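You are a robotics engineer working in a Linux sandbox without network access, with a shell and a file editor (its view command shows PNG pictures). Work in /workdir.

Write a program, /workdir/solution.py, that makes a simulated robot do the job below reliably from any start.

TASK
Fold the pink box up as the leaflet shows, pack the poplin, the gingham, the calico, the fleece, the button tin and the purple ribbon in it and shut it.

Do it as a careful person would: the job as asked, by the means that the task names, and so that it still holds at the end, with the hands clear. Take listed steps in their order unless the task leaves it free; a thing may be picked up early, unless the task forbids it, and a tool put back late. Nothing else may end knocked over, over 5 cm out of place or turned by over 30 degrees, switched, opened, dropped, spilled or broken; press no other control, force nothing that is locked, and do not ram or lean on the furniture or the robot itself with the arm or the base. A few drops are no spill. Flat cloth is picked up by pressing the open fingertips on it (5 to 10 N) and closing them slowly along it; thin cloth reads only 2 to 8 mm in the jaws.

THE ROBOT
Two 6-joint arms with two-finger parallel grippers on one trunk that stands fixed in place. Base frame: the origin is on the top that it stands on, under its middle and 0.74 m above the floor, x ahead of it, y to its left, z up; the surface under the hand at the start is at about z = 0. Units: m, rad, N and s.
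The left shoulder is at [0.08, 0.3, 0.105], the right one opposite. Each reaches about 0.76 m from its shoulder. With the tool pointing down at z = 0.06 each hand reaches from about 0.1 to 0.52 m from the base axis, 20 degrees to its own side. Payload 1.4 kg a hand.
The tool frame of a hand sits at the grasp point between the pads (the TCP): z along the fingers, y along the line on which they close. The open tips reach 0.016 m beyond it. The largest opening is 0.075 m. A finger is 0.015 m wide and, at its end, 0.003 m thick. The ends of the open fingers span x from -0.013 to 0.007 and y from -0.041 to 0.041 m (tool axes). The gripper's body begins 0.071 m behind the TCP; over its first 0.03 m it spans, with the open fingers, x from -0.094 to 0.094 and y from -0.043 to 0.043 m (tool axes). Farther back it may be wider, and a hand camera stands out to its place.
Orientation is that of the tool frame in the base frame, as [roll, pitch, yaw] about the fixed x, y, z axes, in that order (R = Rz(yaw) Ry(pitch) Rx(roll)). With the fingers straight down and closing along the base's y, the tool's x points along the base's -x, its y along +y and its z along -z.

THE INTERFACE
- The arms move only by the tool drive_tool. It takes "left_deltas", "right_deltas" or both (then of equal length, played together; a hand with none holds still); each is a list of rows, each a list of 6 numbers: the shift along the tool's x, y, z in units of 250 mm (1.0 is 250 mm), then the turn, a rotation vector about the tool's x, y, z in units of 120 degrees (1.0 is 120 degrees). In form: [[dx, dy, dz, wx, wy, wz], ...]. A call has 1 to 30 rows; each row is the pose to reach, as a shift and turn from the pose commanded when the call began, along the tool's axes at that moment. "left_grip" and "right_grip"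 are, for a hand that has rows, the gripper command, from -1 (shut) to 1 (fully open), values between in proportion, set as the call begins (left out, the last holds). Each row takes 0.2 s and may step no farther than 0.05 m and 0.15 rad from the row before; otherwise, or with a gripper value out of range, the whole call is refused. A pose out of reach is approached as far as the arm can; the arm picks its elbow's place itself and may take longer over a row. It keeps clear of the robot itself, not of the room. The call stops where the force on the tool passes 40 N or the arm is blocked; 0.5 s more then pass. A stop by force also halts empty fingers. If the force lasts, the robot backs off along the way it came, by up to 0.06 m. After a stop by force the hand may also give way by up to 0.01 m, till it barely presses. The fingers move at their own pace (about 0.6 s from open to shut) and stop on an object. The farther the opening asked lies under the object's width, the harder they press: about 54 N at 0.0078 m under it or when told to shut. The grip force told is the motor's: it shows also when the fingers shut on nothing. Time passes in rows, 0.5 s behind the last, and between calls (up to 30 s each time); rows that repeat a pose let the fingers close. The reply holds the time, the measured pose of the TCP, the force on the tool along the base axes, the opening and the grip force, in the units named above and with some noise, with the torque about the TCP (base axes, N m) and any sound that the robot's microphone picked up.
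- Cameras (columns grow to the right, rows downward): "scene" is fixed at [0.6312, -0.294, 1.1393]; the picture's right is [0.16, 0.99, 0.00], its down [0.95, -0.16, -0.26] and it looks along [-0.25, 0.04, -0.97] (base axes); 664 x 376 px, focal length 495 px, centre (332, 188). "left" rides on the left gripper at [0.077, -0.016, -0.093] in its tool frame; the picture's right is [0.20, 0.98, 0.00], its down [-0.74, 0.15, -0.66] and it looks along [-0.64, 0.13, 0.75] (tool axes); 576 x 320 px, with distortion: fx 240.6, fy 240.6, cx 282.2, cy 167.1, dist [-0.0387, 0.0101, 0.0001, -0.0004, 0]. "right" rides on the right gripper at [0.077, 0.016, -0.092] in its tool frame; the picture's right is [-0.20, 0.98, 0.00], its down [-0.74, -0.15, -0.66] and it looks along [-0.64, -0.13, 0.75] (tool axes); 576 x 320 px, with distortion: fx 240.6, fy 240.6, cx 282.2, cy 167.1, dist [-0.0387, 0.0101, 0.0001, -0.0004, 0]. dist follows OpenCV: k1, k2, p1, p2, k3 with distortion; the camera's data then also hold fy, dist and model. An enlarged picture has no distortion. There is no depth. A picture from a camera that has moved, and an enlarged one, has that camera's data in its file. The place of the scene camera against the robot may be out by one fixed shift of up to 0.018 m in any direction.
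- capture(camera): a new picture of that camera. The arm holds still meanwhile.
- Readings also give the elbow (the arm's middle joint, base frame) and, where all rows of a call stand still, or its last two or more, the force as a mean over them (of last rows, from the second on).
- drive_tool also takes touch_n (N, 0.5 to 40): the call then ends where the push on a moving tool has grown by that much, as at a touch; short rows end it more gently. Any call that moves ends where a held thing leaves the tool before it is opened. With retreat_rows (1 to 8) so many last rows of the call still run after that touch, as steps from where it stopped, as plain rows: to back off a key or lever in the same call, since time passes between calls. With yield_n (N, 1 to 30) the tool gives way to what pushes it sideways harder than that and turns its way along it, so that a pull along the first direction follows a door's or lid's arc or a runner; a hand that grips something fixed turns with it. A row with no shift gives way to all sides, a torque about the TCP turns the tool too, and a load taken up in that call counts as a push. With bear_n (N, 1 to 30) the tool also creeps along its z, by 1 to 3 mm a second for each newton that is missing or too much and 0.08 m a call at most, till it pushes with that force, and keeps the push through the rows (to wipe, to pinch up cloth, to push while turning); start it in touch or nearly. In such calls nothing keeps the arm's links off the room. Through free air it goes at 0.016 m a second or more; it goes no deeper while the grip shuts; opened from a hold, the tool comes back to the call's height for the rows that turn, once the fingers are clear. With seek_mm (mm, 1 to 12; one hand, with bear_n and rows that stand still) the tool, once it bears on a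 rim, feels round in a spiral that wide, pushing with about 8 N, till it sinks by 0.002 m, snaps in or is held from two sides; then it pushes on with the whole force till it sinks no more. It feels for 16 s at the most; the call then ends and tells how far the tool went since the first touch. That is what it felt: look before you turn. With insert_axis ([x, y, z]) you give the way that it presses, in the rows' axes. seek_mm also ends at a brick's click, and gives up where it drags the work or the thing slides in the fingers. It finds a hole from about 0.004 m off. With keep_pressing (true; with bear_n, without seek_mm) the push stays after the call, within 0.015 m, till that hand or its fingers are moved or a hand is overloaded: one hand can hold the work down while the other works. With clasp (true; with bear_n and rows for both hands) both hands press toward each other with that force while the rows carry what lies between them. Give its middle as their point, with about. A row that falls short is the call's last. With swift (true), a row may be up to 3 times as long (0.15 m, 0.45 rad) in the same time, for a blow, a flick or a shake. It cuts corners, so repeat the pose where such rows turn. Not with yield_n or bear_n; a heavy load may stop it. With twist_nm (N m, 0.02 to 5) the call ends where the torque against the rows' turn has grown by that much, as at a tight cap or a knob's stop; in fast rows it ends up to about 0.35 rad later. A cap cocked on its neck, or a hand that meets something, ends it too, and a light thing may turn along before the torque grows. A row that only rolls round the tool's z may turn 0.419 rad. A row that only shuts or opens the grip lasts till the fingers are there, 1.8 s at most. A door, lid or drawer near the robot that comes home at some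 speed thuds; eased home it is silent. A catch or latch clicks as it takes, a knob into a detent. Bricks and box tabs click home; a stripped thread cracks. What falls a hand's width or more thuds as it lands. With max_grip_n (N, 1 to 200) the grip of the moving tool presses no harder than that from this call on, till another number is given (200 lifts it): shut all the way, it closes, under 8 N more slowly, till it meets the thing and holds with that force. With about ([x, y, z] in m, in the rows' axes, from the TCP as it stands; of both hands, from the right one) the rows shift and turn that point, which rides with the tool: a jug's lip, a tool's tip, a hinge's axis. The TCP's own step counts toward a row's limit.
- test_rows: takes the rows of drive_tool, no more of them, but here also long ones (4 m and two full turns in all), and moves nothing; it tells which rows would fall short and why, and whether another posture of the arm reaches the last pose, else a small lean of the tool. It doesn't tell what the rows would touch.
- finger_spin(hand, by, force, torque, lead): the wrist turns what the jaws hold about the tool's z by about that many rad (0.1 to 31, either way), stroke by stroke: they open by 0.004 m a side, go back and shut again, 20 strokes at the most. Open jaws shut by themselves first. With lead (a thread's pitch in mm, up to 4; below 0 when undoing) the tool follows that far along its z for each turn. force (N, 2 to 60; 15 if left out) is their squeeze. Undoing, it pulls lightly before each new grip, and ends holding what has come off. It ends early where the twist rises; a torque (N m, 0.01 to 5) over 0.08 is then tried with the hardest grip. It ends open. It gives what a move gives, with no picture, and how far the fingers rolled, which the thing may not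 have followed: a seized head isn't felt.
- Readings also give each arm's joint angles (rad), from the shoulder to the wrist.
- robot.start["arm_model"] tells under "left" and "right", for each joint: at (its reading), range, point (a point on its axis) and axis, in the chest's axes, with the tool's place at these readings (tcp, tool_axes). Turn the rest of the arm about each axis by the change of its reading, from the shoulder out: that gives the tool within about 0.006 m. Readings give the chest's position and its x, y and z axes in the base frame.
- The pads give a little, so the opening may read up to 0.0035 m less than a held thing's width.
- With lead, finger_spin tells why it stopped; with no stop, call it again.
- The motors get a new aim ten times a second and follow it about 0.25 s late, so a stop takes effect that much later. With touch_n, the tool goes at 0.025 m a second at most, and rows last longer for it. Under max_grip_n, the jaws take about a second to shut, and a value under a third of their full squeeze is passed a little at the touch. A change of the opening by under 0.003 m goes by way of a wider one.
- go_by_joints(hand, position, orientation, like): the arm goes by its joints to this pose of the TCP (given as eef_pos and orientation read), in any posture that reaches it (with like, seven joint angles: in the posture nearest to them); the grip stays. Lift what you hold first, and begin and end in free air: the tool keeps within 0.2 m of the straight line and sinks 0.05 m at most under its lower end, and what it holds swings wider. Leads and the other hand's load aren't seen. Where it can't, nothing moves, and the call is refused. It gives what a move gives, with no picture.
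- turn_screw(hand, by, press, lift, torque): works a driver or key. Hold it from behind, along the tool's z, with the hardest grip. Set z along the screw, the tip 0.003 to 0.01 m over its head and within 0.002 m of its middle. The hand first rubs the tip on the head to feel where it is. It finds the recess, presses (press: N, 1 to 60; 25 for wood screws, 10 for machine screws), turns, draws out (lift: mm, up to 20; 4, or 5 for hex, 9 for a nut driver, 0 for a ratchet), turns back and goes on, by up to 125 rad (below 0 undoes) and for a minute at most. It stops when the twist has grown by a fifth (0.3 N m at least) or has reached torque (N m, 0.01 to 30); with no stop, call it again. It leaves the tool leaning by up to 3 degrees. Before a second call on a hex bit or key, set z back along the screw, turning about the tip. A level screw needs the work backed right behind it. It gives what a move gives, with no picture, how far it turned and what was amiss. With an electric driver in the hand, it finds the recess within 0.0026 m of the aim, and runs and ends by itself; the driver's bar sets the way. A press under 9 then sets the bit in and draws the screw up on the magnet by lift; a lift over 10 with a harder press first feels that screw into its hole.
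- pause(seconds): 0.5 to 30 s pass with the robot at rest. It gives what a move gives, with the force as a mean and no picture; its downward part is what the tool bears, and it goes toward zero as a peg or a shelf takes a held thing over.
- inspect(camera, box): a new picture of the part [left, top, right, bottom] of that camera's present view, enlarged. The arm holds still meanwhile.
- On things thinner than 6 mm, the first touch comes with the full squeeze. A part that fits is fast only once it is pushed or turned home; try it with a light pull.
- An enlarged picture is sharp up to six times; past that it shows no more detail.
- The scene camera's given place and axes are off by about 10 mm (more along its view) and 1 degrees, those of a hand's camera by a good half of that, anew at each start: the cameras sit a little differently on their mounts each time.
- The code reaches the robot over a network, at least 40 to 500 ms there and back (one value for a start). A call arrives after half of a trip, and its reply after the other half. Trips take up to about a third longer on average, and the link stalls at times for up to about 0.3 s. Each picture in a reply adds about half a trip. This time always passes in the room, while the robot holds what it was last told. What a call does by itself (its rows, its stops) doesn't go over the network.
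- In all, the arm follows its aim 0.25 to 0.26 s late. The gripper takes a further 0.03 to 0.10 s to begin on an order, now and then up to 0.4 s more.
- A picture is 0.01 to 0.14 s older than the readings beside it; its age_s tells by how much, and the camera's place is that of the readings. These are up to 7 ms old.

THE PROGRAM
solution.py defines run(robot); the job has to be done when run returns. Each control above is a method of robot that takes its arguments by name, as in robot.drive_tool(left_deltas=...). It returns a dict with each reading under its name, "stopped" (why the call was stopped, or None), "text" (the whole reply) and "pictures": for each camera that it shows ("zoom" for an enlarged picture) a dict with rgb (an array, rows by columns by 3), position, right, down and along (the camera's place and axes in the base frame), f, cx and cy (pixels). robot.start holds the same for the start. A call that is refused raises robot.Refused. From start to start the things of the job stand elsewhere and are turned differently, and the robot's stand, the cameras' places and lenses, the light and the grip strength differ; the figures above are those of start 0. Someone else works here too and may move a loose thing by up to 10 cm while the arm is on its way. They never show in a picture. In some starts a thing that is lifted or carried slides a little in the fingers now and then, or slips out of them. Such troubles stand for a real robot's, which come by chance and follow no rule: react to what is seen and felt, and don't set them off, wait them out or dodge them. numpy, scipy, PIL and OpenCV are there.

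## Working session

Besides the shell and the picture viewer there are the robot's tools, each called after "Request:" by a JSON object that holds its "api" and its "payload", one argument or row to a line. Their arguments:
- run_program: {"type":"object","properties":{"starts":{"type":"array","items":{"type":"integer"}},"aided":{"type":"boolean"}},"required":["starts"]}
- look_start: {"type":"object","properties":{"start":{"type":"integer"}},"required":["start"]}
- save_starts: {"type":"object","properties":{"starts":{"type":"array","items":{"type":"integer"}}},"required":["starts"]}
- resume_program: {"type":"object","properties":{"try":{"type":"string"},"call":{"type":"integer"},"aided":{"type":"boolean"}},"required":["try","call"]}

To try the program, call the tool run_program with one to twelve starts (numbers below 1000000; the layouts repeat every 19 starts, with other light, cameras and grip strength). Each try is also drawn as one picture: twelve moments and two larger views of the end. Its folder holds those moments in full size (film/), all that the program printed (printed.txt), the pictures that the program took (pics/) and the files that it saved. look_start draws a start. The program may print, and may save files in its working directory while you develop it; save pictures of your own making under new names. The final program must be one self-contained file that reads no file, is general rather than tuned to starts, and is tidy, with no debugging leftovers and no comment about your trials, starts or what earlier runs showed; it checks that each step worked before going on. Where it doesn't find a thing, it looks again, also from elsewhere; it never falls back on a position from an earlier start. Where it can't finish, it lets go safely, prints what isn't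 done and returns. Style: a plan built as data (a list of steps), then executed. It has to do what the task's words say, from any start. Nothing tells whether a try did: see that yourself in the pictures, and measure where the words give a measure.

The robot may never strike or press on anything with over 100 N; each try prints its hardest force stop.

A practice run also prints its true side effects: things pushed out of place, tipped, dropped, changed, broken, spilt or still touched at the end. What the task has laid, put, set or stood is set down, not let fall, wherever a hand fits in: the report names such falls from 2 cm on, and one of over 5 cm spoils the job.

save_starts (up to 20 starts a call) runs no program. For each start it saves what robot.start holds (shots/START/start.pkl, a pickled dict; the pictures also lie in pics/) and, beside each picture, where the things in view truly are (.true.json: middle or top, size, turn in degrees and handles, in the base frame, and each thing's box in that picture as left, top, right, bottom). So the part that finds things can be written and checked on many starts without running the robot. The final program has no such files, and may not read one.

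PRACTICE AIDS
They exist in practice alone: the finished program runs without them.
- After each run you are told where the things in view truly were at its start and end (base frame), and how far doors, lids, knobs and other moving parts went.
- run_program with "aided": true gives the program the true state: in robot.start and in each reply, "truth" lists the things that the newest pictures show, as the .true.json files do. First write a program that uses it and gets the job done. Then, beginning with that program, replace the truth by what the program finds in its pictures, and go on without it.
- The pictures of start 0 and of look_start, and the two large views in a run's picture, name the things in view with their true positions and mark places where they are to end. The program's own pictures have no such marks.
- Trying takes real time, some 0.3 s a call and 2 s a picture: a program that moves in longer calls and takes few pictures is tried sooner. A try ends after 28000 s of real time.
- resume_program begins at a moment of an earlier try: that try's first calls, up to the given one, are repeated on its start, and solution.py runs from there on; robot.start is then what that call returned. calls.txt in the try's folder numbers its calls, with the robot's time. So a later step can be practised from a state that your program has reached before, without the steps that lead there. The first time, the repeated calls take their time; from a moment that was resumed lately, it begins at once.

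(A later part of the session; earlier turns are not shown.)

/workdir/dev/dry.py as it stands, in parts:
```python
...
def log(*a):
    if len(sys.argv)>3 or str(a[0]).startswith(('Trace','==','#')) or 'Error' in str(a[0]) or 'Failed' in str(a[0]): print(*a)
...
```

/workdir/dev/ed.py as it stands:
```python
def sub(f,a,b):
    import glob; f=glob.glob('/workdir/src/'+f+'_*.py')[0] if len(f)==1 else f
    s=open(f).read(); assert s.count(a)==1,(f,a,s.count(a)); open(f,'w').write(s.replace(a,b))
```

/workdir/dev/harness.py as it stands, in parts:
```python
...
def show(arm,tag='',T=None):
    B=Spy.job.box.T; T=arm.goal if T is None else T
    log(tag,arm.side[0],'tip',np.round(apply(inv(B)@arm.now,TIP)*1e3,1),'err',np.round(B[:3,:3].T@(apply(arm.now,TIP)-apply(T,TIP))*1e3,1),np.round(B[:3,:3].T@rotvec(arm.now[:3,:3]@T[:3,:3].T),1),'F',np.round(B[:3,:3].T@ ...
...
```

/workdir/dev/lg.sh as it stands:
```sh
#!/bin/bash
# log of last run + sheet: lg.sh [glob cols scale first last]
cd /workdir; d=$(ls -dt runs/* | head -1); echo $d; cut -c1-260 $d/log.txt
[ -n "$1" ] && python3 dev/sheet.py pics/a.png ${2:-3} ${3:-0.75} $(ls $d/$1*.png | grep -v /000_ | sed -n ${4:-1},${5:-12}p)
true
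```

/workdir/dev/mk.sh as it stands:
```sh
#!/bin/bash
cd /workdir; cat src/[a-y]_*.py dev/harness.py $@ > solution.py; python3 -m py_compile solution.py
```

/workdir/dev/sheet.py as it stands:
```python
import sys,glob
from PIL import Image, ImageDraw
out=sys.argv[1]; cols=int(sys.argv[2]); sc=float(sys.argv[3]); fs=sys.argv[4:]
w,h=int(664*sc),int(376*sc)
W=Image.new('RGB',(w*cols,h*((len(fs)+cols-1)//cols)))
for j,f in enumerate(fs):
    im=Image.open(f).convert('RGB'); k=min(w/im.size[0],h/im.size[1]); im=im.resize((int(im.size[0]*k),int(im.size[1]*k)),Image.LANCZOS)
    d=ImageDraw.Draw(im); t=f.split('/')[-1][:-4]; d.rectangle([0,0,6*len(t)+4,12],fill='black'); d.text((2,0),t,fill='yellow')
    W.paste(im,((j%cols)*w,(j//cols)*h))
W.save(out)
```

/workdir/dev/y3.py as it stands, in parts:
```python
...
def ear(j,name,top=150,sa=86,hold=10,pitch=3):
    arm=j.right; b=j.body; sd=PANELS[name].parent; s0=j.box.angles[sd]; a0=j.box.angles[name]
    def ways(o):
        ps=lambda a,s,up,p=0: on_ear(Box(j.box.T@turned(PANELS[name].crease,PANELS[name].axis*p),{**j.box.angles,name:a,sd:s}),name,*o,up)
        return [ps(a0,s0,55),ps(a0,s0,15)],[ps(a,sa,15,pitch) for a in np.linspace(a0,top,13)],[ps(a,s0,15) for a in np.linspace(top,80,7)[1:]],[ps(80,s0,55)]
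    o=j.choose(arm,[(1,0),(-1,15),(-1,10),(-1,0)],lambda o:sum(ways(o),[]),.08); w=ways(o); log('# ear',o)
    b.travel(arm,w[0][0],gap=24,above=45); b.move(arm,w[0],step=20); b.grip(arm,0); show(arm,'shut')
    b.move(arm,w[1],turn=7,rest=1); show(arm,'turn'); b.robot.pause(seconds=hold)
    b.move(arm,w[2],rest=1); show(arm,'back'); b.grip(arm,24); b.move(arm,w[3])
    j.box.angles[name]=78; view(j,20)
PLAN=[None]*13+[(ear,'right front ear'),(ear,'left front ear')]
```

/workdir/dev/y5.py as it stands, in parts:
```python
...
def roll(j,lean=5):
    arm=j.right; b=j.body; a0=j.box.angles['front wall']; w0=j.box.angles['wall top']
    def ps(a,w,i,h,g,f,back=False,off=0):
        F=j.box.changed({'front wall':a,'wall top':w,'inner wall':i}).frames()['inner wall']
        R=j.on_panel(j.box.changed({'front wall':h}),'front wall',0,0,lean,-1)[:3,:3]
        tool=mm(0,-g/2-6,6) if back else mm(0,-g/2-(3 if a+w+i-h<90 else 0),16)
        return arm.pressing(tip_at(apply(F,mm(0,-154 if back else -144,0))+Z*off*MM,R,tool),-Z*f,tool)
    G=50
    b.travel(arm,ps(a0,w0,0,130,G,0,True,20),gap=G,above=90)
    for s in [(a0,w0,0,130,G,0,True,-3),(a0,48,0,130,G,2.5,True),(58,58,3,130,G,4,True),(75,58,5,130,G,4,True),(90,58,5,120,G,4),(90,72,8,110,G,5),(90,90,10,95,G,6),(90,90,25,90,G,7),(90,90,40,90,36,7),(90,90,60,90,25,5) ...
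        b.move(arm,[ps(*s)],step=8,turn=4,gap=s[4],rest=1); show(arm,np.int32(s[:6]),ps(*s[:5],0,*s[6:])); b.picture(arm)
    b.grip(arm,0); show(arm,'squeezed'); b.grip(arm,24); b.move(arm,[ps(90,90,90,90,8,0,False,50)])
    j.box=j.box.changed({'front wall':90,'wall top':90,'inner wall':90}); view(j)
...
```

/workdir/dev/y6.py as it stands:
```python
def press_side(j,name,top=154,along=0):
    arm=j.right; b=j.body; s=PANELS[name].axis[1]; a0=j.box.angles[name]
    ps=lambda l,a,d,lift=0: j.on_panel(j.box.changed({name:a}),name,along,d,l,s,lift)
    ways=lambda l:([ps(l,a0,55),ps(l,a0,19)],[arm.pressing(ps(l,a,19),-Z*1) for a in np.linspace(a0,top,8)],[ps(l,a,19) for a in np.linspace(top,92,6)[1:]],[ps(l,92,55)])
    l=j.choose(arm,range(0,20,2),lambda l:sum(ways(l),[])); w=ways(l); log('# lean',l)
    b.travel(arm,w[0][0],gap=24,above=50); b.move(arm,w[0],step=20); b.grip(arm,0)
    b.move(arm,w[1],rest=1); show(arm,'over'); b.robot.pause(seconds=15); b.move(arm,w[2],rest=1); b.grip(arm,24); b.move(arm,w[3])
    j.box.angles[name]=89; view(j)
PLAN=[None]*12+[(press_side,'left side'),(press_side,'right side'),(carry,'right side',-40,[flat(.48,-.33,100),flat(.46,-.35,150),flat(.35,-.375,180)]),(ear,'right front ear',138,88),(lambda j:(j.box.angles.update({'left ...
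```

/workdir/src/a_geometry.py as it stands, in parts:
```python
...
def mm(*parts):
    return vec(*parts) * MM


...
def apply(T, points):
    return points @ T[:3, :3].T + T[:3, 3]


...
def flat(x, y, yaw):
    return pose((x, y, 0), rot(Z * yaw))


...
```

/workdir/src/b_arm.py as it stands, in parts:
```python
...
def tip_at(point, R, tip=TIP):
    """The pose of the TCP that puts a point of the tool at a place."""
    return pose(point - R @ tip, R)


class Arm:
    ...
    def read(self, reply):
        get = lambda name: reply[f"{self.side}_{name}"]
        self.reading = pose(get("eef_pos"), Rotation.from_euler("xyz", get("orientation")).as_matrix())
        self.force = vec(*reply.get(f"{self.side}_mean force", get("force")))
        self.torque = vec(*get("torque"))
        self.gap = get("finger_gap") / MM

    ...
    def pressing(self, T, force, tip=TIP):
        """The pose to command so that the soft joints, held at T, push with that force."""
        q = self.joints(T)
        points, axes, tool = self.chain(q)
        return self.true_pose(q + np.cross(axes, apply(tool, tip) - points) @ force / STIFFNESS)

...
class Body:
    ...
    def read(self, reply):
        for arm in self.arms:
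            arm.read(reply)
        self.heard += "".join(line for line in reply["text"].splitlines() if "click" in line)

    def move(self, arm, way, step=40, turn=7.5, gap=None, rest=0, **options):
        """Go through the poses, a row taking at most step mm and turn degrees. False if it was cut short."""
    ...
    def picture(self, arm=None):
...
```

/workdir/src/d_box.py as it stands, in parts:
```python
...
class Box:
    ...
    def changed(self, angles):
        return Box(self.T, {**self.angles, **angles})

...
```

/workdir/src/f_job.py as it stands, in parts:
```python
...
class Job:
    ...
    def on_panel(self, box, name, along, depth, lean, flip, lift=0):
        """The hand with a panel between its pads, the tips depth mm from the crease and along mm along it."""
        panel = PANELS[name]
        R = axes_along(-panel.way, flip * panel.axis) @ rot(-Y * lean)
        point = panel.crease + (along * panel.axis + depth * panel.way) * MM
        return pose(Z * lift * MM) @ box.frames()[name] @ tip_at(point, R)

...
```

```bash
cd /workdir && dev/lg.sh pics/ 3 0.75 12 23
```

```text
runs/031_start15
resumed 030_start15/state_390.3_0.2533.pkl 390.3
# ear (-1, 0)
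shut r tip [-112.1 -102.5   18.4] err [0.8 0.7 1.4] [ 0.1 -0.2  0.1] F [0.7 0.2 1.3] M [ 0.   -0.02  0.  ] gap 2.1 T[[0.349, -0.376, 0.002] 177.0 1] LS92 LFE-19 RFE78 LBE-20
turn r tip [-79.2 -36.8  21.3] err [-1.9  3.2  5.4] [ 1.1  0.5 -0.3] F [-1.3 -0.9  2.8] M [ 0.33  0.02 -0.  ] gap 2.1 T[[0.351, -0.38, 0.003] 177.0 1] LS90 LFE138 RFE78 LBE-20
back r tip [-61.8 -73.3  17.1] err [2.6 1.3 2.2] [ 0.1 -0.5  1. ] F [2.3 0.  0.5] M [ 0.03 -0.17  0.13] gap 2.1 T[[0.336, -0.356, 0.002] 167.0 0] LS92 LFE92 RFE78 LBE-20
 fit 210 E[[ 337.8  -357.71   -0.07] 167.4 450] LS93 RS90~2 LFE78~3 RFE78~3 LBE-20~2 RBE-18 | T[[0.336, -0.356, 0.002] 167.0 0] RS90 RFE78 RBE-18
# carry (0, 1)
shut r tip [-101.7    0.1   21.1] err [-1.   0.1  3.6] [ 0.   0.2 -0.1] F [-0.8 -0.4  1.1] M [ 0.   -0.15 -0.02] gap 2.1 T[[0.337, -0.356, 0.002] 167.0 0] LS92 LFE82 LBE-20
 fit 220 E[[ 348.07 -384.29    0.02] -177.4 458] LS93 RS90~3 LFE82~3 RFE78~3 LBE-20~2 RBE-18 | T[[0.347, -0.382, 0.002] -178.0 0] RS90 LFE82 RFE78 RBE-18
== done 16 <lambda> call 221 t 443.1
shut r tip [-65.6 -73.6  13.6] err [-1.3 -0.2  2.1] [-0.1  0.1  0.1] F [ 0.8 -0.5  1. ] M [0.15 0.04 0.03] gap 2.1 T[[0.347, -0.382, 0.002] -178.0 0] LS90 LFE82 RFE78 LBE-20
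62 r tip [-70.9 -84.1  12. ] err [-5.9 -3.   0.1] [-1.5  2.  -0.1] F [-0.8 -0.8  4.6] M [-0.16  0.14  0.02] gap 2.1 T[[0.356, -0.357, 0.065] -171.0 60] LS80 LFE87 RFE83 FW58 WT2 LBE-20
 fit 233 E[[ 353.73 -393.52   -0.07] -172.4 456] LS92~2 RS84~2 LFE79~3 RFE81~3 FW25 LBE-20~2 RBE-18 | T[[0.352, -0.392, 0.002] -173.0 0] RS84 LFE79 RFE81 FW25 RBE-18
== done 17 prebend call 234 t 474.3
in r tip [ -2.  -97.5  13.1] err [-2.  -1.9 -0.7] [-0.  -0.3 -0.1] F [ 0.5 -1.1  1.2] M [-0.01  0.    0.03] gap 23.7 T[[0.352, -0.392, 0.002] -173.0 0] LS88 RS84 LFE79 RFE81 FW25
shut r tip [ -0.7 -95.6  13.7] err [-0.7  0.  -0.2] [0.5 0.  0.2] F [ 0.1 -0.7  1.1] M [ 0.05  0.12 -0.06] gap 2.3 T[[0.353, -0.392, 0.002] -172.0 0] LS88 RS84 LFE79 RFE81 FW27
91 r tip [ -1.  -68.6  29.2] err [-1.   2.5  0.7] [0.7 0.2 0.2] F [ 1.2 -0.9  1. ] M [ 0.11 -0.04  0.02] gap 2.3 T[[0.352, -0.395, 0.002] -172.0 0] LS84 RS83 LFE89 RFE89 FW89
 fit 246 E[[ 352.82 -395.24   -0.21] -172.7 447] LS86~2 RS84~3 LFE82~3 RFE82~3 FW53 LBE-20~2 RBE-18 | T[[0.351, -0.393, 0.002] -173.0 0] LS84 RS83 RFE82 FW51 RBE-18
== done 18 fw call 247 t 516.5
# why [(0.38, 4), (0.26, 4)]
shut r tip [ -0.5 -97.1  34.1] err [-0.5 -0.9 -0.2] [-0.2  0.  -0.1] F [-0.5 -0.5  0.1] M [-0.    0.07 -0.03] gap 2.3 T[[0.351, -0.394, 0.002] -173.0 0] LS84 RS83 RFE82 FW51 RBE-18
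0.3 r tip [  0.1 -76.9  42.6] err [0.1 4.7 1.4] [1.5 0.1 0.2] F [ 1.  -0.2  2.7] M [ 0.12 -0.25  0.02] gap 2.3 T[[0.351, -0.394, 0.002] -173.0 0] LS84 RS83 RFE88 FW80 WT10 IW3 RBE-18
0.6 r tip [ -0.9 -71.1  42.7] err [-0.9  9.7  1.7] [ 2.9  0.1 -0.2] F [0.5 0.4 5.4] M [ 0.22 -0.03  0.03] gap 2.3 T[[0.351, -0.393, 0.002] -173.0 0] LS84 RS83 RFE90 FW90 WT16 IW5 RBE-18
1 r tip [  0.1 -75.7  42. ] err [0.1 4.5 1.5] [ 1.5  0.2 -0.1] F [0.5 1.  4.3] M [ 0.12  0.07 -0.08] gap 2.3 T[[0.349, -0.39, 0.002] -174.0 0] LS84 RS83 RFE89 FW87 WT47 IW6 RBE-18
 fit 260 E[[ 352.79 -393.31   -0.3 ] -172.7 454] LS86~2 RS83~3 LFE82~3 RFE82~3 FW54 WT22~2 LBE-20~2 RBE-18 | T[[0.351, -0.392, 0.002] -173.0 0] LS84 RS83 RFE82 FW51 WT22 RBE-18
== done 19 wt call 261 t 538.3
[ 53  22   0 130  50   0] r tip [  -1.  -135.6   87.2] err [-0.1  0.8  3.1] [ 0.3  0.1 -0. ] F [0.1 0.4 1.5] M [ 0.05 -0.02  0.01] gap 49.9 T[[0.351, -0.392, 0.002] -173.0 0] LS84 RS83 RFE82 FW51 WT22
[ 53  48   0 130  50   2] r tip [  -0.4 -118.4   86.6] err [ 0.4 -1.2 -1.5] [-0.1 -0.6  0.1] F [ 0.6 -0.5  0.3] M [-0.01  0.02 -0.  ] gap 49.9 T[[0.353, -0.409, 0.002] -173.0 0] LS84 LFE82 RFE82 FW50 WT22
[ 58  58   3 130  50   4] r tip [  -1.3 -101.3   80.6] err [-0.4  1.7 -5.1] [ 0.8 -0.1 -0.2] F [ 0.5 -1.9  2.4] M [ 0.03 -0.01  0.01] gap 49.9 T[[0.357, -0.435, 0.002] -173.0 0] LS84 LFE82 RFE81 FW43 WT21
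[ 75  58   5 130  50   4] r tip [ -3.2 -78.9  75.9] err [-2.3  2.1 -6.1] [ 1.1 -0.1  0.1] F [ 0.4 -0.3  0.2] M [ 0.02  0.01 -0.06] gap 49.9 T[[0.362, -0.463, 0.002] -173.0 0] LS84 LFE82 RFE81 FW38 WT20
[ 90  58   5 120  50   4] r tip [ -0.4 -64.8  66.1] err [-0.4  2.3 -5.4] [ 0.2 -0.6 -0.2] F [0.9 0.4 0.4] M [-0.03 -0.03 -0.02] gap 49.9 T[[0.363, -0.487, 0.002] -172.0 0] LS84 LFE82 RFE81 FW34 WT19
[ 90  72   8 110  50   5] r tip [  0.5 -65.8  52.8] err [ 0.5 -0.3 -5.4] [-0.7 -0.8 -0.2] F [-0.7  0.9  1.8] M [-0.02  0.    0.  ] gap 49.9 T[[0.364, -0.492, 0.002] -172.0 0] LS84 LFE82 RFE81 FW28 WT18
[90 90 10 95 50  6] r tip [  2.6 -65.4  31.2] err [ 2.6 -2.2 -8.3] [-0.8 -1.6 -0.1] F [-0.5  0.4  0.4] M [-0.01  0.02  0.03] gap 49.9 T[[0.364, -0.496, 0.002] -172.0 0] LS84 LFE82 RFE81 FW40 WT16
[90 90 25 90 50  7] r tip [  4.9 -69.4  19.9] err [  4.9  -4.3 -10.7] [-1.5 -1.9 -0. ] F [ 0.2  0.2 -0.3] M [-0.02  0.    0.  ] gap 49.9 T[[0.364, -0.496, 0.002] -172.0 0] LS84 LFE82 RFE81 FW40 WT16
[90 90 40 90 36  7] r tip [  4.5 -66.3  16.2] err [ 4.5 -4.8 -8.2] [-1.1 -1.6 -0.1] F [ 0.6 -0.1 -0.5] M [-0.04 -0.02  0.01] gap 36.1 T[[0.364, -0.496, 0.002] -172.0 0] LS84 LFE82 RFE81 FW40 WT16
[90 90 60 90 25  5] r tip [  3.2 -64.7  12.4] err [ 3.2 -1.9 -5.7] [-0.7 -1.  -0.1] F [ 0.1 -0.3  0.1] M [ 0.01  0.02 -0.  ] gap 25.1 T[[0.364, -0.496, 0.002] -172.0 0] LS84 LFE82 RFE81 FW40 WT16
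[90 90 90 90  8  2] r tip [  2.8 -67.1  11.4] err [ 2.8  0.4 -2.3] [-0.4 -0.9 -0.1] F [0.4 0.3 0.3] M [-0.01 -0.01  0.03] gap 8.0 T[[0.364, -0.496, 0.002] -172.0 0] LS84 LFE82 RFE81 FW40 WT16
squeezed r tip [  2.  -66.8  10.6] err [ 0.5  1.2 -0.2] [-0.  -0.2 -0.2] F [-1.3  0.2 -0.1] M [-0.01 -0.01  0.03] gap 0.0 T[[0.364, -0.496, 0.002] -172.0 0] LS84 LFE82 RFE81 FW40 WT16
 fit 302 E[[ 348.88 -401.72   -0.3 ] -167.7 86] LS87~2 RS84~2 LFE82~3 RFE81~3 FW40~3 WT16~3 LBE-19~3 RBE-16~3 | T[[0.364, -0.496, 0.002] -172.0 0] RS83 LFE82 RFE81 FW40 WT16 RBE-18
== done 20 roll call 303 t 577.5
```

```bash
cd /workdir && python3 - <<'EOF'
exec(open('dev/ed.py').read())
sub('dev/y3.py',"np.linspace(top,80,7)[1:]],[ps(80,s0,55)]","np.linspace(top,93,7)[1:]],[ps(93,s0,55)]")
sub('dev/y3.py',"j.box.angles[name]=78","j.box.angles[name]=89")
s=open('dev/y6.py').read()
s=s[:s.index('PLAN=')]+"""PLAN=[None]*15+[(ear,'right front ear',150,88),(ear,'left front ear',150,88),(carry,'left side',0,[flat(.35,-.385,182)]),(prebend,),(fw,91),(wt,10,62,84),(roll,)]
"""
open('dev/y6.py','w').write(s)
s=open('dev/y5.py').read()
a=s.index('    for s in [(a0'); b_=s.index('\n',a)
s=s[:a]+"    for s in [(a0,w0,0,130,G,1,True,-4),(a0-2,56,3,130,G,3.5,True),(58,68,5,130,G,4.5,True),(78,66,5,130,G,4.5,True),(92,66,5,120,G,4.5),(92,76,8,110,G,5),(90,90,10,95,G,6),(90,90,25,90,G,7),(90,90,40,90,36,7),(90,90,60,90,25,5),(90,90,90,90,8,2)]:"+s[b_:]
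open('dev/y5.py','w').write(s)
EOF
dev/mk.sh dev/y[1-6].py && python3 dev/dry.py 030 185 | tail -4
```

```text
== done 17 carry call 223 t 441.0
== done 18 prebend call 236 t 470.0
Trace move:raise Failed(f"a place is out of the {arm.side} arm's reach") < travel:if not self.move(arm, thin_out(arm.goal, way + [T]), **options): < fw:b.travel(arm,ps(a0,105,h),gap=24,above=45) 
 Failed: a place is out of the right arm's reach
```

Request:
{"api": "resume_program", "payload": {
  "try": "030_start15",
  "call": 185,
  "aided": true
}}

```text
start 15: the program ran to its end; ended at 520 s after 64 calls; force stops 1, the hardest at 40 N; side effects: none; picture: runs/032_start15/film.png
truly, at the start (base frame, m): pink box middle [0.313, -0.298, 0.002], turned 84.0 degrees; poplin middle [0.279, 0.215, 0.016], turned -35.0 degrees; gingham middle [0.367, 0.146, 0.016], turned -40.0 degrees; calico middle [0.231, 0.153, 0.016], turned -41.0 degrees; fleece middle [0.32, 0.084, 0.016], turned -36.0 degrees; button tin middle [0.189, 0.087, 0.017], turned -38.0 degrees; purple ribbon middle [0.268, 0.026, 0.017], turned -38.0 degrees; pink box front wall middle [0.404, -0.308, 0.002], turned to -0.0 degrees (shut 90.0, open 0.0); pink box wall top middle [0.426, -0.311, 0.002], turned to -0.0 degrees (shut 90.0, open 0.0); pink box inner wall middle [0.448, -0.313, 0.002], turned to 0.0 degrees (shut 90.0, open 0.0); pink box right front ear middle [0.418, -0.188, 0.002], turned to 0.0 degrees (shut 90.0, open 0.0); pink box left front ear middle [0.391, -0.429, 0.002], turned to 0.0 degrees (shut 90.0, open 0.0); pink box right side middle [0.326, -0.178, 0.002], turned to 0.0 degrees (shut 90.0, open 0.0); pink box left side middle [0.299, -0.418, 0.002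], turned to 0.0 degrees (shut 90.0, open 0.0); pink box back wall middle [0.222, -0.288, 0.002], turned to -0.0 degrees (shut 90.0, open 0.0); pink box right back ear middle [0.236, -0.168, 0.002], turned to 0.0 degrees (shut 90.0, open 0.0)
truly, at the end (base frame, m): pink box middle [0.353, -0.378, 0.002], turned -177.0 degrees; poplin middle [0.279, 0.215, 0.016], turned -35.0 degrees; pink box inside top [0.353, -0.379, 0.003], turned -177.0 degrees; gingham middle [0.367, 0.146, 0.016], turned -40.0 degrees; calico middle [0.231, 0.153, 0.016], turned -41.0 degrees; fleece middle [0.32, 0.084, 0.016], turned -36.0 degrees; button tin middle [0.189, 0.087, 0.017], turned -38.0 degrees; purple ribbon middle [0.268, 0.026, 0.017], turned -38.0 degrees; pink box right side middle [0.251, -0.384, 0.021], turned to 89.4 degrees (shut 90.0, open 0.0); pink box right front ear middle [0.271, -0.314, 0.021], turned to 88.6 degrees (shut 90.0, open 0.0); pink box right back ear middle [0.25, -0.474, 0.021], turned to -18.2 degrees (shut 90.0, open 0.0); pink box front wall middle [0.347, -0.287, 0.002], turned to 0.5 degrees (shut 90.0, open 0.0); pink box back wall middle [0.358, -0.469, 0.002], turned to -0.1 degrees (shut 90.0, open 0.0); pink box wall top middle [0.346, -0.264, 0.002], turned to 0.4 degrees (shut 90.0, open 0.0); pink box inner wall middle [0.345, -0.241, 0.002], turned to 0.0 degrees (shut 90.0, open 0.0); pink box right lid wing middle [0.252, -0.564, 0.002], turned to 0.4 degrees (shut 90.0, open 0.0)
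truly, parts that move: pink box front wall turns from 90 (shut) to 0 (open) degrees: -0 at the start, -0 to 3 on the way, 0.5 at the end; pink box wall top turns from 90 (shut) to 0 (open) degrees: -0 at the start, -0 to 0.4 on the way, 0.4 at the end; pink box inner wall turns from 90 (shut) to 0 (open) degrees: 0 at the start, 0 to 0.1 on the way, 0 at the end; pink box right front ear turns from 90 (shut) to 0 (open) degrees: 0 at the start, -35.6 to 149.2 on the way, 88.6 at the end; pink box left front ear turns from 90 (shut) to 0 (open) degrees: 0 at the start, -37.6 to 94.7 on the way, 44 at the end; pink box right side turns from 90 (shut) to 0 (open) degrees: 0 at the start, 0 to 149.8 on the way, 89.4 at the end; pink box left side turns from 90 (shut) to 0 (open) degrees: 0 at the start, 0 to 150.2 on the way, 90 at the end; pink box back wall turns from 90 (shut) to 0 (open) degrees: -0 at the start, -1.6 to 1.2 on the way, -0.1 at the end
```

```bash
cd /workdir && dev/lg.sh pics/ 3 0.75 14 25 | grep -v "^shut\|^#"
```

```text
runs/032_start15
resumed 030_start15/state_356.6_0.2496.pkl 356.6
turn r tip [ 83.  -30.8  19.2] err [-0.6  4.6  3.8] [ 1.5 -0.2  0.4] F [-0.  -0.9  4.2] M [ 0.57 -0.09 -0.03] gap 2.1 T[[0.352, -0.377, 0.003] 179.0 1] LS90 RS89 RFE149 RBE-18
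back r tip [ 65.3 -64.9  17.1] err [0.8 1.3 0.7] [-0.1  0.1 -0.2] F [ 0.9  0.1 -0.6] M [0.01 0.04 0.01] gap 2.1 T[[0.35, -0.376, 0.002] 178.0 0] RS90 LFE-19 RFE91 RBE-18
 fit 198 E[[ 351.6  -377.93   -0.06] 178.2 468] LS92~2 RS91~3 RFE89~3 LBE-19~2 RBE-18 | T[[0.35, -0.376, 0.002] 178.0 0] RS90 RFE89 RBE-18
== done 15 ear call 199 t 393.2
turn r tip [-86.2 -30.9  20.4] err [-2.7  4.5  5. ] [ 1.6  1.  -0.3] F [ 2.3 -0.4  1.5] M [ 0.14  0.18 -0.13] gap 2.1 T[[0.452, -0.436, 0.002] -128.0 0] LS94 LFE95 RFE89 LBE-20
back r tip [-61.9 -61.6  20.3] err [2.3 4.7 4.8] [ 1.  -0.5  0.8] F [0.5 0.8 3.7] M [-0.03 -0.26  0.14] gap 2.1 T[[0.351, -0.381, 0.002] 178.0 1] LS94 LFE94 RFE89 LBE-20
 fit 211 E[[ 350.89 -385.46   -0.06] 178.2 466] LS90~2 RS90~3 LFE89~3 RFE89~3 LBE-20~3 RBE-18 | T[[0.349, -0.384, 0.002] 178.0 0] RS90 RFE89 RBE-18
== done 16 ear call 212 t 428.7
 fit 222 E[[ 348.51 -384.41   -0.01] -178.6 476] LS92 RS90~3 LFE89~3 RFE89~3 LBE-20~2 RBE-18 | T[[0.347, -0.383, 0.002] -179.0 0] RS89 RFE89 RBE-18
== done 17 carry call 223 t 447.2
62 r tip [-65.6 -70.6  29.1] err [-0.6 10.6 17.3] [ 2.6 -1.2  0.6] F [0.5 2.6 6.5] M [-0.07  0.16 -0.01] gap 0.0 T[[0.352, -0.378, 0.004] -177.0 2] LS92 RS89 LFE36 RFE89 FW2 LBE-20
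 fit 235 E[[ 354.26 -379.52   -0.02] -176.3 471] LS93~2 RS90~3 LFE89~3 RFE89~3 LBE-20~2 RBE-18 | T[[0.353, -0.378, 0.002] -177.0 0] RS89 RFE89 RBE-18
== done 18 prebend call 236 t 478.3
STOP 238 stopped in row 5 (right hand): the force on the tool passed its limit at 40 N (the readings are from after the stop); the commanded pose is now the me
in r tip [  -3.8 -163.9   13.5] err [0. 0. 0.] [0. 0. 0.] F [ 0.9  0.8 -0.1] M [-0.01  0.01 -0.01] gap 23.9 T[[0.353, -0.378, 0.002] -177.0 0] LS90 RS89 LFE44 RFE89
91 r tip [  2.5 -70.9  24.6] err [ 2.5  0.2 -3.9] [ 0.2 -0.8 -0.3] F [ 0.3 -0.1 -0.6] M [ 0.03  0.01 -0.03] gap 0.0 T[[0.353, -0.378, 0.002] -177.0 0] LS90 RS89 LFE44 RFE89
 fit 248 E[[ 354.37 -378.61    0.06] -176.2 470] LS93~2 RS90~3 LFE89~3 RFE89~3 LBE-20~2 RBE-18 | T[[0.353, -0.378, 0.002] -177.0 0] RS89 RFE89 RBE-18
== done 19 fw call 249 t 520.3
Trace move:raise Failed(f"a place is out of the {arm.side} arm's reach") < travel:if not self.move(arm, thin_out(arm.goal, way + [T]), **options): < wt:b.travel(arm,ps(a0,0,60),gap=24,above=60); b.move(arm,[ps(a0,0)],step= 
 <run_path>.Failed: a place is out of the right arm's reachTraceback (most recent call last):
    fh = fp.fileno()
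         ^^^^^^^^^
AttributeError: '_idat' object has no attribute 'fileno'

During handling of the above exception, another exception occurred:

Traceback (most recent call last):
  File "/workdir/dev/sheet.py", line 10, in <module>
    W.save(out)
    ~~~~~~^^^^^
ValueError: cannot write empty image
```

```bash
cd /workdir && python3 - <<'EOF'
exec(open('dev/ed.py').read())
sub('dev/y6.py',"(ear,'left front ear',150,88)","(lambda j:(j.box.angles.update({'left front ear':-19}),ear(j,'left front ear',150,85)),)")
sub('dev/y6.py',"flat(.35,-.385,182)","flat(.35,-.39,183)")
sub('dev/sheet.py',"W.save(out)","len(sys.argv)>4 and W.save(out)")
EOF
dev/mk.sh dev/y[1-6].py && python3 dev/dry.py 032 199 | tail -2
```

```text
== done 20 wt call 264 t 537.2
== done 21 roll call 306 t 567.3
```

Request:
{"api": "resume_program", "payload": {
  "try": "032_start15",
  "call": 199,
  "aided": true
}}

```text
start 15: the program ran to its end; ended at 586 s after 107 calls; force stops 0; side effects: none; picture: runs/033_start15/film.png
truly, at the start (base frame, m): pink box middle [0.313, -0.298, 0.002], turned 84.0 degrees; poplin middle [0.279, 0.215, 0.016], turned -35.0 degrees; gingham middle [0.367, 0.146, 0.016], turned -40.0 degrees; calico middle [0.231, 0.153, 0.016], turned -41.0 degrees; fleece middle [0.32, 0.084, 0.016], turned -36.0 degrees; button tin middle [0.189, 0.087, 0.017], turned -38.0 degrees; purple ribbon middle [0.268, 0.026, 0.017], turned -38.0 degrees; pink box front wall middle [0.404, -0.308, 0.002], turned to -0.0 degrees (shut 90.0, open 0.0); pink box wall top middle [0.426, -0.311, 0.002], turned to -0.0 degrees (shut 90.0, open 0.0); pink box inner wall middle [0.448, -0.313, 0.002], turned to 0.0 degrees (shut 90.0, open 0.0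); pink box right front ear middle [0.418, -0.188, 0.002], turned to 0.0 degrees (shut 90.0, open 0.0); pink box left front ear middle [0.391, -0.429, 0.002], turned to 0.0 degrees (shut 90.0, open 0.0); pink box right side middle [0.326, -0.178, 0.002], turned to 0.0 degrees (shut 90.0, open 0.0); pink box left side middle [0.299, -0.418, 0.002], turned to 0.0 degrees (shut 90.0, open 0.0); pink box back wall middle [0.222, -0.288, 0.002], turned to -0.0 degrees (shut 90.0, open 0.0); pink box right back ear middle [0.236, -0.168, 0.002], turned to 0.0 degrees (shut 90.0, open 0.0)
truly, at the end (base frame, m): pink box middle [0.351, -0.396, 0.002], turned -172.0 degrees; poplin middle [0.279, 0.215, 0.016], turned -35.0 degrees; pink box inside top [0.351, -0.398, 0.003], turned -172.0 degrees; gingham middle [0.367, 0.146, 0.016], turned -40.0 degrees; calico middle [0.231, 0.153, 0.016], turned -41.0 degrees; fleece middle [0.32, 0.084, 0.016], turned -36.0 degrees; button tin middle [0.189, 0.087, 0.017], turned -38.0 degrees; purple ribbon middle [0.268, 0.026, 0.017], turned -38.0 degrees; pink box right side middle [0.25, -0.411, 0.021], turned to 89.7 degrees (shut 90.0, open 0.0); pink box right front ear middle [0.264, -0.34, 0.021], turned to 88.7 degrees (shut 90.0, open 0.0); pink box inner wall middle [0.339, -0.318, 0.051], turned to 30.8 degrees (shut 90.0, open 0.0); pink box right back ear middle [0.256, -0.501, 0.021], turned to -18.1 degrees (shut 90.0, open 0.0); pink box wall top middle [0.337, -0.303, 0.036], turned to 57.2 degrees (shut 90.0, open 0.0); pink box front wall middle [0.338, -0.314, 0.017], turned to 51.8 degrees (shut 90.0, open 0.0); pink box back wall middle [0.364, -0.487, 0.002], turned to 0.1 degrees (shut 90.0, open 0.0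); pink box left side middle [0.451, -0.382, 0.021], turned to 89.7 degrees (shut 90.0, open 0.0)
truly, parts that move: pink box front wall turns from 90 (shut) to 0 (open) degrees: -0 at the start, -0 to 89.8 on the way, 51.8 at the end; pink box wall top turns from 90 (shut) to 0 (open) degrees: -0 at the start, -0 to 98.3 on the way, 57.2 at the end; pink box inner wall turns from 90 (shut) to 0 (open) degrees: 0 at the start, 0 to 59.2 on the way, 30.8 at the end; pink box right front ear turns from 90 (shut) to 0 (open) degrees: 0 at the start, -18.3 to 149.2 on the way, 88.7 at the end; pink box left front ear turns from 90 (shut) to 0 (open) degrees: 0 at the start, -19.2 to 139.2 on the way, 82.7 at the end; pink box right side turns from 90 (shut) to 0 (open) degrees: 0 at the start, 0 to 90 on the way, 89.7 at the end; pink box left side turns from 90 (shut) to 0 (open) degrees: 0 at the start, 0 to 92.4 on the way, 89.7 at the end; pink box back wall turns from 90 (shut) to 0 (open) degrees: -0 at the start, -0.8 to 1.8 on the way, 0.1 at the end
```

```bash
cd /workdir && dev/lg.sh pics/ 3 0.75 12 23 | grep -v "^shut\|^#" | sed 's/ [LR]BE[-0-9~]*//g'
```

```text
runs/033_start15
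resumed 032_start15/state_393.2_0.2532.pkl 393.2
turn r tip [-80.  -29.5  21.8] err [4.3 5.8 5.5] [ 1.9 -0.8 -1.5] F [ 1.1 -0.4  2.4] M [ 0.29  0.07 -0.12] gap 2.1 T[[0.357, -0.401, 0.004] -173.0 2] LS85 LFE139 RFE89 BW2
back r tip [-63.3 -66.6  16. ] err [ 0.8 -0.3  0.5] [-0.2 -0.2  0.5] F [-0.1  0.8  1.1] M [-0.04 -0.01  0.03] gap 2.1 T[[0.363, -0.394, 0.002] -171.0 0] LS92 LFE82 RFE89
 fit 212 E[[ 363.9  -395.17   -0.04] -170.7 467] LS93~2 RS91~2 LFE84~3 RFE89~3 | T[[0.363, -0.394, 0.002] -171.0 0] RS90 LFE82 RFE89
== done 16 <lambda> call 213 t 432.8
 fit 223 E[[ 350.33 -388.48   -0.03] -176.0 469] LS93 RS90~3 LFE82~3 RFE89~3 | T[[0.349, -0.387, 0.002] -176.0 0] RS90 RFE89
== done 17 carry call 224 t 451.7
62 r tip [-70.5 -83.8  11.9] err [-5.5 -2.7  0. ] [-1.   2.1 -0.2] F [-0.1  0.2  4.1] M [-0.1   0.15 -0.02] gap 2.1 T[[0.356, -0.359, 0.065] -171.0 60] LS81 RS90 RFE88 FW59 WT2
 fit 236 E[[ 356.14 -397.16   -0.11] -171.0 457] LS91~2 RS90~3 LFE82~3 RFE88~3 FW26 | T[[0.354, -0.396, 0.002] -171.0 0] LS88 RS90 RFE88 FW25
== done 18 prebend call 237 t 483.1
in r tip [  0.7 -95.9  13.6] err [ 0.7 -0.5 -0.6] [ 0.2 -0.2 -0.2] F [-1.1 -0.3 -0.3] M [-0.04 -0.   -0.03] gap 23.5 T[[0.354, -0.396, 0.002] -171.0 0] LS88 RS90 RFE88 FW25
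91 r tip [  0.  -69.7  29.8] err [0.  1.4 1.3] [1.  0.1 0.3] F [ 0.3 -0.4 -0.3] M [ 0.15 -0.02  0.02] gap 2.3 T[[0.355, -0.398, 0.002] -171.0 0] LS84 RS90 RFE89 FW88
 fit 249 E[[ 356.24 -398.17   -0.26] -171.0 447] LS87~2 RS90~3 LFE82~3 RFE89~3 FW53 | T[[0.355, -0.396, 0.002] -171.0 0] LS84 RS90 RFE89 FW51
== done 19 fw call 250 t 525.0
0.3 r tip [  0.5 -85.3  41. ] err [0.5 4.7 3. ] [ 1.8 -0.1  0.3] F [0.8 0.1 4.5] M [ 0.18 -0.15  0.07] gap 2.3 T[[0.355, -0.396, 0.002] -171.0 0] LS84 RS90 RFE89 FW70 WT11 IW4
0.6 r tip [ -0.2 -80.2  41.9] err [-0.2  9.   4.1] [2.9 0.1 0.2] F [-0.4  1.6  6.1] M [ 0.18 -0.28  0.13] gap 2.3 T[[0.354, -0.396, 0.002] -171.0 0] LS84 RS90 RFE89 FW76 WT28 IW6
1 r tip [  0.3 -86.3  37.9] err [0.3 1.9 0.9] [1.1 0.1 0.3] F [2.4 0.  3.9] M [ 0.13  0.13 -0.11] gap 2.3 T[[0.354, -0.397, 0.002] -171.0 0] LS84 RS90 RFE89 FW63 WT76 IW6
 fit 263 E[[ 356.03 -399.26   -0.3 ] -171.0 501] LS87~2 RS90~3 LFE82~3 RFE89~3 FW50 WT43~2 | T[[0.355, -0.398, 0.002] -171.0 0] LS84 RS90 RFE89 FW49 WT38
== done 20 wt call 264 t 547.2
[ 50  43   0 130  50   1] r tip [  -0.9 -126.9   88.1] err [-0.  -1.4  5. ] [-0.2  0.  -0.3] F [-1.3  0.   2.8] M [ 0.07 -0.    0.05] gap 49.9 T[[0.355, -0.398, 0.002] -171.0 0] LS84 RS90 RFE89 FW46 WT40
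[ 48  56   3 130  50   3] r tip [  -1.3 -121.9   87. ] err [-0.5 -5.1  2.1] [-0.8 -0.8 -0.6] F [ 1.3 -1.6  2.4] M [ 0.03  0.02 -0.01] gap 49.7 T[[0.355, -0.398, 0.002] -171.0 0] LS84 LFE83 RFE89 FW44 WT47 IW2
[ 58  68   5 130  50   4] r tip [ -1.2 -99.4  83.3] err [-0.3 -3.8  2.3] [-1.  -0.4 -0.7] F [ 0.  -1.3  3.4] M [0.06 0.04 0.01] gap 49.7 T[[0.355, -0.398, 0.002] -171.0 0] LS84 LFE83 RFE89 FW47 WT67 IW6
[ 78  66   5 130  50   4] r tip [ -1.3 -75.9  77.5] err [-0.4 -2.2  1.4] [-0.5 -0.7 -0.6] F [ 0.3 -0.3  3. ] M [-0.   -0.01 -0.02] gap 49.9 T[[0.355, -0.398, 0.002] -171.0 0] LS84 RFE89 FW65 WT73 IW8
[ 92  66   5 120  50   4] r tip [ -1.5 -63.1  64.6] err [-1.5  0.1 -1.6] [-0.2 -0.2 -0.7] F [-0.9  0.6  3.8] M [ 0.04 -0.04  0.  ] gap 49.9 T[[0.355, -0.398, 0.002] -171.0 0] LS84 FW81 WT77 IW8
[ 92  76   8 110  50   5] r tip [ -1.8 -61.5  52.8] err [-1.8  2.  -2. ] [ 0.1  0.  -0.6] F [-0.9  0.7  3.1] M [ 0.07 -0.    0.05] gap 49.9 T[[0.355, -0.398, 0.002] -171.0 0] LS87 FW86 WT83 IW10
[90 90 10 95 50  6] r tip [ -1.6 -62.   36.7] err [-1.6  1.3 -2.8] [-0.2 -0.2 -0.1] F [-1.6  2.1  3.7] M [ 0.07 -0.04  0.02] gap 49.9 T[[0.355, -0.398, 0.002] -171.0 0] LS90 FW88 WT95 IW10
[90 90 25 90 50  7] r tip [ -1.4 -63.4  30. ] err [-1.5  1.6 -0.6] [-0.2  0.2  0.1] F [-0.4  1.4  6. ] M [ 0.11 -0.01  0.04] gap 49.9 T[[0.355, -0.398, 0.002] -171.0 0] LS90 FW89 WT98 IW14
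[90 90 40 90 36  7] r tip [ -0.5 -61.1  26.2] err [-0.5  0.4  1.8] [ 0.4  0.1 -0. ] F [-0.2 -0.2  6.4] M [ 0.14 -0.1  -0.04] gap 36.1 T[[0.353, -0.393, 0.002] -171.0 0] LS90 FW89 WT98 IW20
[90 90 60 90 25  5] r tip [ -1.  -62.5  24.8] err [-1.   0.3  6.7] [0.1 0.4 0.2] F [-0.6  0.1  8.1] M [-0.   -0.03  0.03] gap 26.2 T[[0.353, -0.395, 0.002] -172.0 0] LS90 FW90 WT98 IW32
[90 90 90 90  8  2] r tip [ -1.1 -65.4  25. ] err [-1.1  2.1 11.3] [0.7 0.6 0. ] F [-0.  -1.   9.4] M [ 0.25 -0.03  0.01] gap 14.7 T[[0.353, -0.398, 0.002] -172.0 0] LS90 FW89 WT97 IW59
squeezed r tip [ -1.1 -65.5  25. ] err [-2.7  2.6 14.3] [0.9 1.1 0. ] F [-0.3 -0.9  9.3] M [ 0.39 -0.07 -0.  ] gap 14.7 T[[0.353, -0.398, 0.002] -172.0 0] LS90 FW89 WT97 IW59
 fit 305 E[[ 352.06 -398.03   -0.45] -171.4 564] LS91~2 RS90~3 LFE82~3 RFE89~3 FW53 WT56~2 IW31~3 | T[[0.351, -0.396, 0.002] -172.0 0] LS90 RS90 RFE89 FW52 WT57 IW31
== done 21 roll call 306 t 585.8
```

```bash
cd /workdir && python3 - <<'EOF'
exec(open('dev/ed.py').read())
sub('dev/y5.py',",(90,90,40,90,36,7),(90,90,60,90,25,5),(90,90,90,90,8,2)]:","]:")
sub('dev/y5.py',"; show(arm,np.int32(s[:6]),ps(*s[:5],0,*s[6:])); b.picture(arm)","""
    R=j.on_panel(j.box.changed({'front wall':90}),'front wall',0,0,lean,-1)[:3,:3]
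    pd=lambda y,z,g,f: arm.pressing(tip_at(apply(j.box.T,mm(0,y,z)),R,mm(0,-g/2,16)),-Z*f)
    for s in [(-40,20,40,6),(-40,10,38,6),(-40,3,38,6),(-46,3,27,3),(-52,3,20,1),(-58,3,14,1),(-63,3,9,1)]:
        b.move(arm,[pd(*s)],step=8,gap=s[2],rest=2); show(arm,s,pd(*s[:3],0)); b.picture(arm)""")
sub('dev/lg.sh',"cut -c1-260 $d/log.txt","sed \"$HIDE\" $d/log.txt | cut -c1-260")
EOF
dev/mk.sh dev/y[1-6].py && python3 dev/dry.py 033 264 | tail -2
```

```text
== done 21 roll call 302 t 581.3
```

Request:
{"api": "resume_program", "payload": {
  "try": "033_start15",
  "call": 264,
  "aided": true
}}

```text
start 15: the program ran to its end; ended at 588 s after 38 calls; force stops 0; side effects: none; picture: runs/034_start15/film.png
truly, at the start (base frame, m): pink box middle [0.313, -0.298, 0.002], turned 84.0 degrees; poplin middle [0.279, 0.215, 0.016], turned -35.0 degrees; gingham middle [0.367, 0.146, 0.016], turned -40.0 degrees; calico middle [0.231, 0.153, 0.016], turned -41.0 degrees; fleece middle [0.32, 0.084, 0.016], turned -36.0 degrees; button tin middle [0.189, 0.087, 0.017], turned -38.0 degrees; purple ribbon middle [0.268, 0.026, 0.017], turned -38.0 degrees; pink box front wall middle [0.404, -0.308, 0.002], turned to -0.0 degrees (shut 90.0, open 0.0); pink box wall top middle [0.426, -0.311, 0.002], turned to -0.0 degrees (shut 90.0, open 0.0); pink box inner wall middle [0.448, -0.313, 0.002], turned to 0.0 degrees (shut 90.0, open 0.0); pink box right front ear middle [0.418, -0.188, 0.002], turned to 0.0 degrees (shut 90.0, open 0.0); pink box left front ear middle [0.391, -0.429, 0.002], turned to 0.0 degrees (shut 90.0, open 0.0); pink box right side middle [0.326, -0.178, 0.002], turned to 0.0 degrees (shut 90.0, open 0.0);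 pink box left side middle [0.299, -0.418, 0.002], turned to 0.0 degrees (shut 90.0, open 0.0); pink box back wall middle [0.222, -0.288, 0.002], turned to -0.0 degrees (shut 90.0, open 0.0); pink box right back ear middle [0.236, -0.168, 0.002], turned to 0.0 degrees (shut 90.0, open 0.0)
truly, at the end (base frame, m): pink box middle [0.355, -0.403, 0.002], turned -171.0 degrees; poplin middle [0.279, 0.215, 0.016], turned -35.0 degrees; pink box inside top [0.355, -0.405, 0.003], turned -171.0 degrees; gingham middle [0.367, 0.146, 0.016], turned -40.0 degrees; calico middle [0.231, 0.153, 0.016], turned -41.0 degrees; fleece middle [0.32, 0.084, 0.016], turned -36.0 degrees; button tin middle [0.189, 0.087, 0.017], turned -38.0 degrees; purple ribbon middle [0.268, 0.026, 0.017], turned -38.0 degrees; pink box right side middle [0.255, -0.419, 0.021], turned to 89.7 degrees (shut 90.0, open 0.0); pink box wall top middle [0.345, -0.336, 0.041], turned to 81.6 degrees (shut 90.0, open 0.0); pink box inner wall middle [0.345, -0.339, 0.022], turned to 97.3 degrees (shut 90.0, open 0.0); pink box front wall middle [0.344, -0.332, 0.021], turned to 89.3 degrees (shut 90.0, open 0.0); pink box right back ear middle [0.261, -0.508, 0.021], turned to -18.1 degrees (shut 90.0, open 0.0); pink box back wall middle [0.369, -0.494, 0.002], turned to -0.1 degrees (shut 90.0, open 0.0); pink box left side middle [0.455, -0.388, 0.021], turned to 89.9 degrees (shut 90.0, open 0.0); pink box right lid wing middle [0.272, -0.598, 0.002], turned to 0.4 degrees (shut 90.0, open 0.0)
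truly, parts that move: pink box front wall turns from 90 (shut) to 0 (open) degrees: -0 at the start, -0 to 90 on the way, 89.3 at the end; pink box wall top turns from 90 (shut) to 0 (open) degrees: -0 at the start, -0 to 98 on the way, 81.6 at the end; pink box inner wall turns from 90 (shut) to 0 (open) degrees: 0 at the start, 0 to 100.1 on the way, 97.3 at the end; pink box right front ear turns from 90 (shut) to 0 (open) degrees: 0 at the start, 0 to 89.5 on the way, 89.5 at the end; pink box left front ear turns from 90 (shut) to 0 (open) degrees: 0 at the start, -19.2 to 139.2 on the way, 89.5 at the end; pink box right side turns from 90 (shut) to 0 (open) degrees: 0 at the start, 0 to 90 on the way, 89.7 at the end; pink box left side turns from 90 (shut) to 0 (open) degrees: 0 at the start, 0 to 92.4 on the way, 89.9 at the end; pink box back wall turns from 90 (shut) to 0 (open) degrees: -0 at the start, -0.8 to 1.8 on the way, -0.1 at the end
```

```bash
cd /workdir && HIDE='s/ [LR]BE[-0-9~]*//g' dev/lg.sh pics/ 3 0.75
```

```text
runs/034_start15
resumed 033_start15/state_547.2_0.2578.pkl 547.2
(-40, 20, 40, 6) r tip [ -1.5 -59.7  25.4] err [-1.5  0.3  5.4] [ 0.6  0.4 -0. ] F [ 0.  -0.3  6.8] M [ 0.07 -0.04 -0.02] gap 40.0 T[[0.354, -0.394, 0.002] -171.0 0] LS90 RS90 LFE90 RFE90 FW90 WT98 IW20
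(-40, 10, 38, 6) r tip [ -1.4 -59.1  11.6] err [-1.4 -0.1  1.6] [0.1 0.2 0. ] F [-0.4 -0.1  5.2] M [-0.02 -0.05  0.  ] gap 38.6 T[[0.354, -0.391, 0.002] -171.0 0] LS90 LFE90 FW90 WT98 IW29
(-40, 3, 38, 6) r tip [ -0.8 -61.    4.4] err [-0.8 -2.   1.3] [-0.4  0.2  0.1] F [-0.2 -0.9  5.5] M [ 0.03 -0.01  0.02] gap 38.6 T[[0.353, -0.389, 0.002] -171.0 0] LS90 LFE90 FW90 WT98 IW28
STOP 283 stopped in row 3 (right hand): the held thing left the tool; the commanded pose is now the measured one
(-46, 3, 27, 3) r tip [ -0.1 -57.1   3.3] err [-0.1  2.4  0.3] [ 1.1 -0.2  0.2] F [ 0.2 -1.1  2.3] M [-0.02  0.01 -0.  ] gap 27.6 T[[0.354, -0.4, 0.002] -172.0 0] LS90 LFE89 FW87 WT87 IW64
STOP 286 stopped in row 3 (right hand): the held thing left the tool; the commanded pose is now the measured one
(-52, 3, 20, 1) r tip [ -0.5 -58.8   3.4] err [-0.5  3.2  0.4] [ 1.  -0.2  0. ] F [ 0.8 -0.3  2.2] M [-0.01 -0.01  0.01] gap 20.9 T[[0.354, -0.402, 0.002] -172.0 0] LS90 LFE89 FW88 WT75 IW86
STOP 289 stopped in row 3 (right hand): the held thing left the tool; the commanded pose is now the measured one
(-58, 3, 14, 1) r tip [ -0.4 -60.    3.4] err [-0.4  5.   0.4] [ 1.2 -0.2 -0. ] F [-0.9  0.4  1.4] M [-0.   -0.01  0.02] gap 14.5 T[[0.355, -0.404, 0.002] -171.0 0] LS90 LFE90 FW89 WT79 IW100
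NOTE 292 heard: click, click
(-63, 3, 9, 1) r tip [ -0.6 -63.6   3.4] err [-0.6  3.9  0.4] [ 0.6 -0.1  0. ] F [-1.2  1.3  2.4] M [ 0.01 -0.01  0.03] gap 9.7 T[[0.355, -0.403, 0.002] -171.0 0] LS90 LFE90 FW89 WT81 IW99
squeezed r tip [ -0.5 -64.1   3.3] err [-1.3  3.7  1.7] [0.7 0.2 0. ] F [-0.6  0.9  1.7] M [-0.03 -0.02 -0.01] gap 8.5 T[[0.355, -0.403, 0.002] -171.0 0] LS90 LFE90 FW90 WT82 IW99
 fit 301 E[[ 356.24 -404.28   -0.3 ] -171.0 482] LS92~2 RS91~3 LFE83~2 RFE87~2 FW91 WT81~3 IW97~3 | T[[0.355, -0.403, 0.002] -171.0 0] LS90 RS90 FW89 WT82 IW97
== done 21 roll call 302 t 587.6
```

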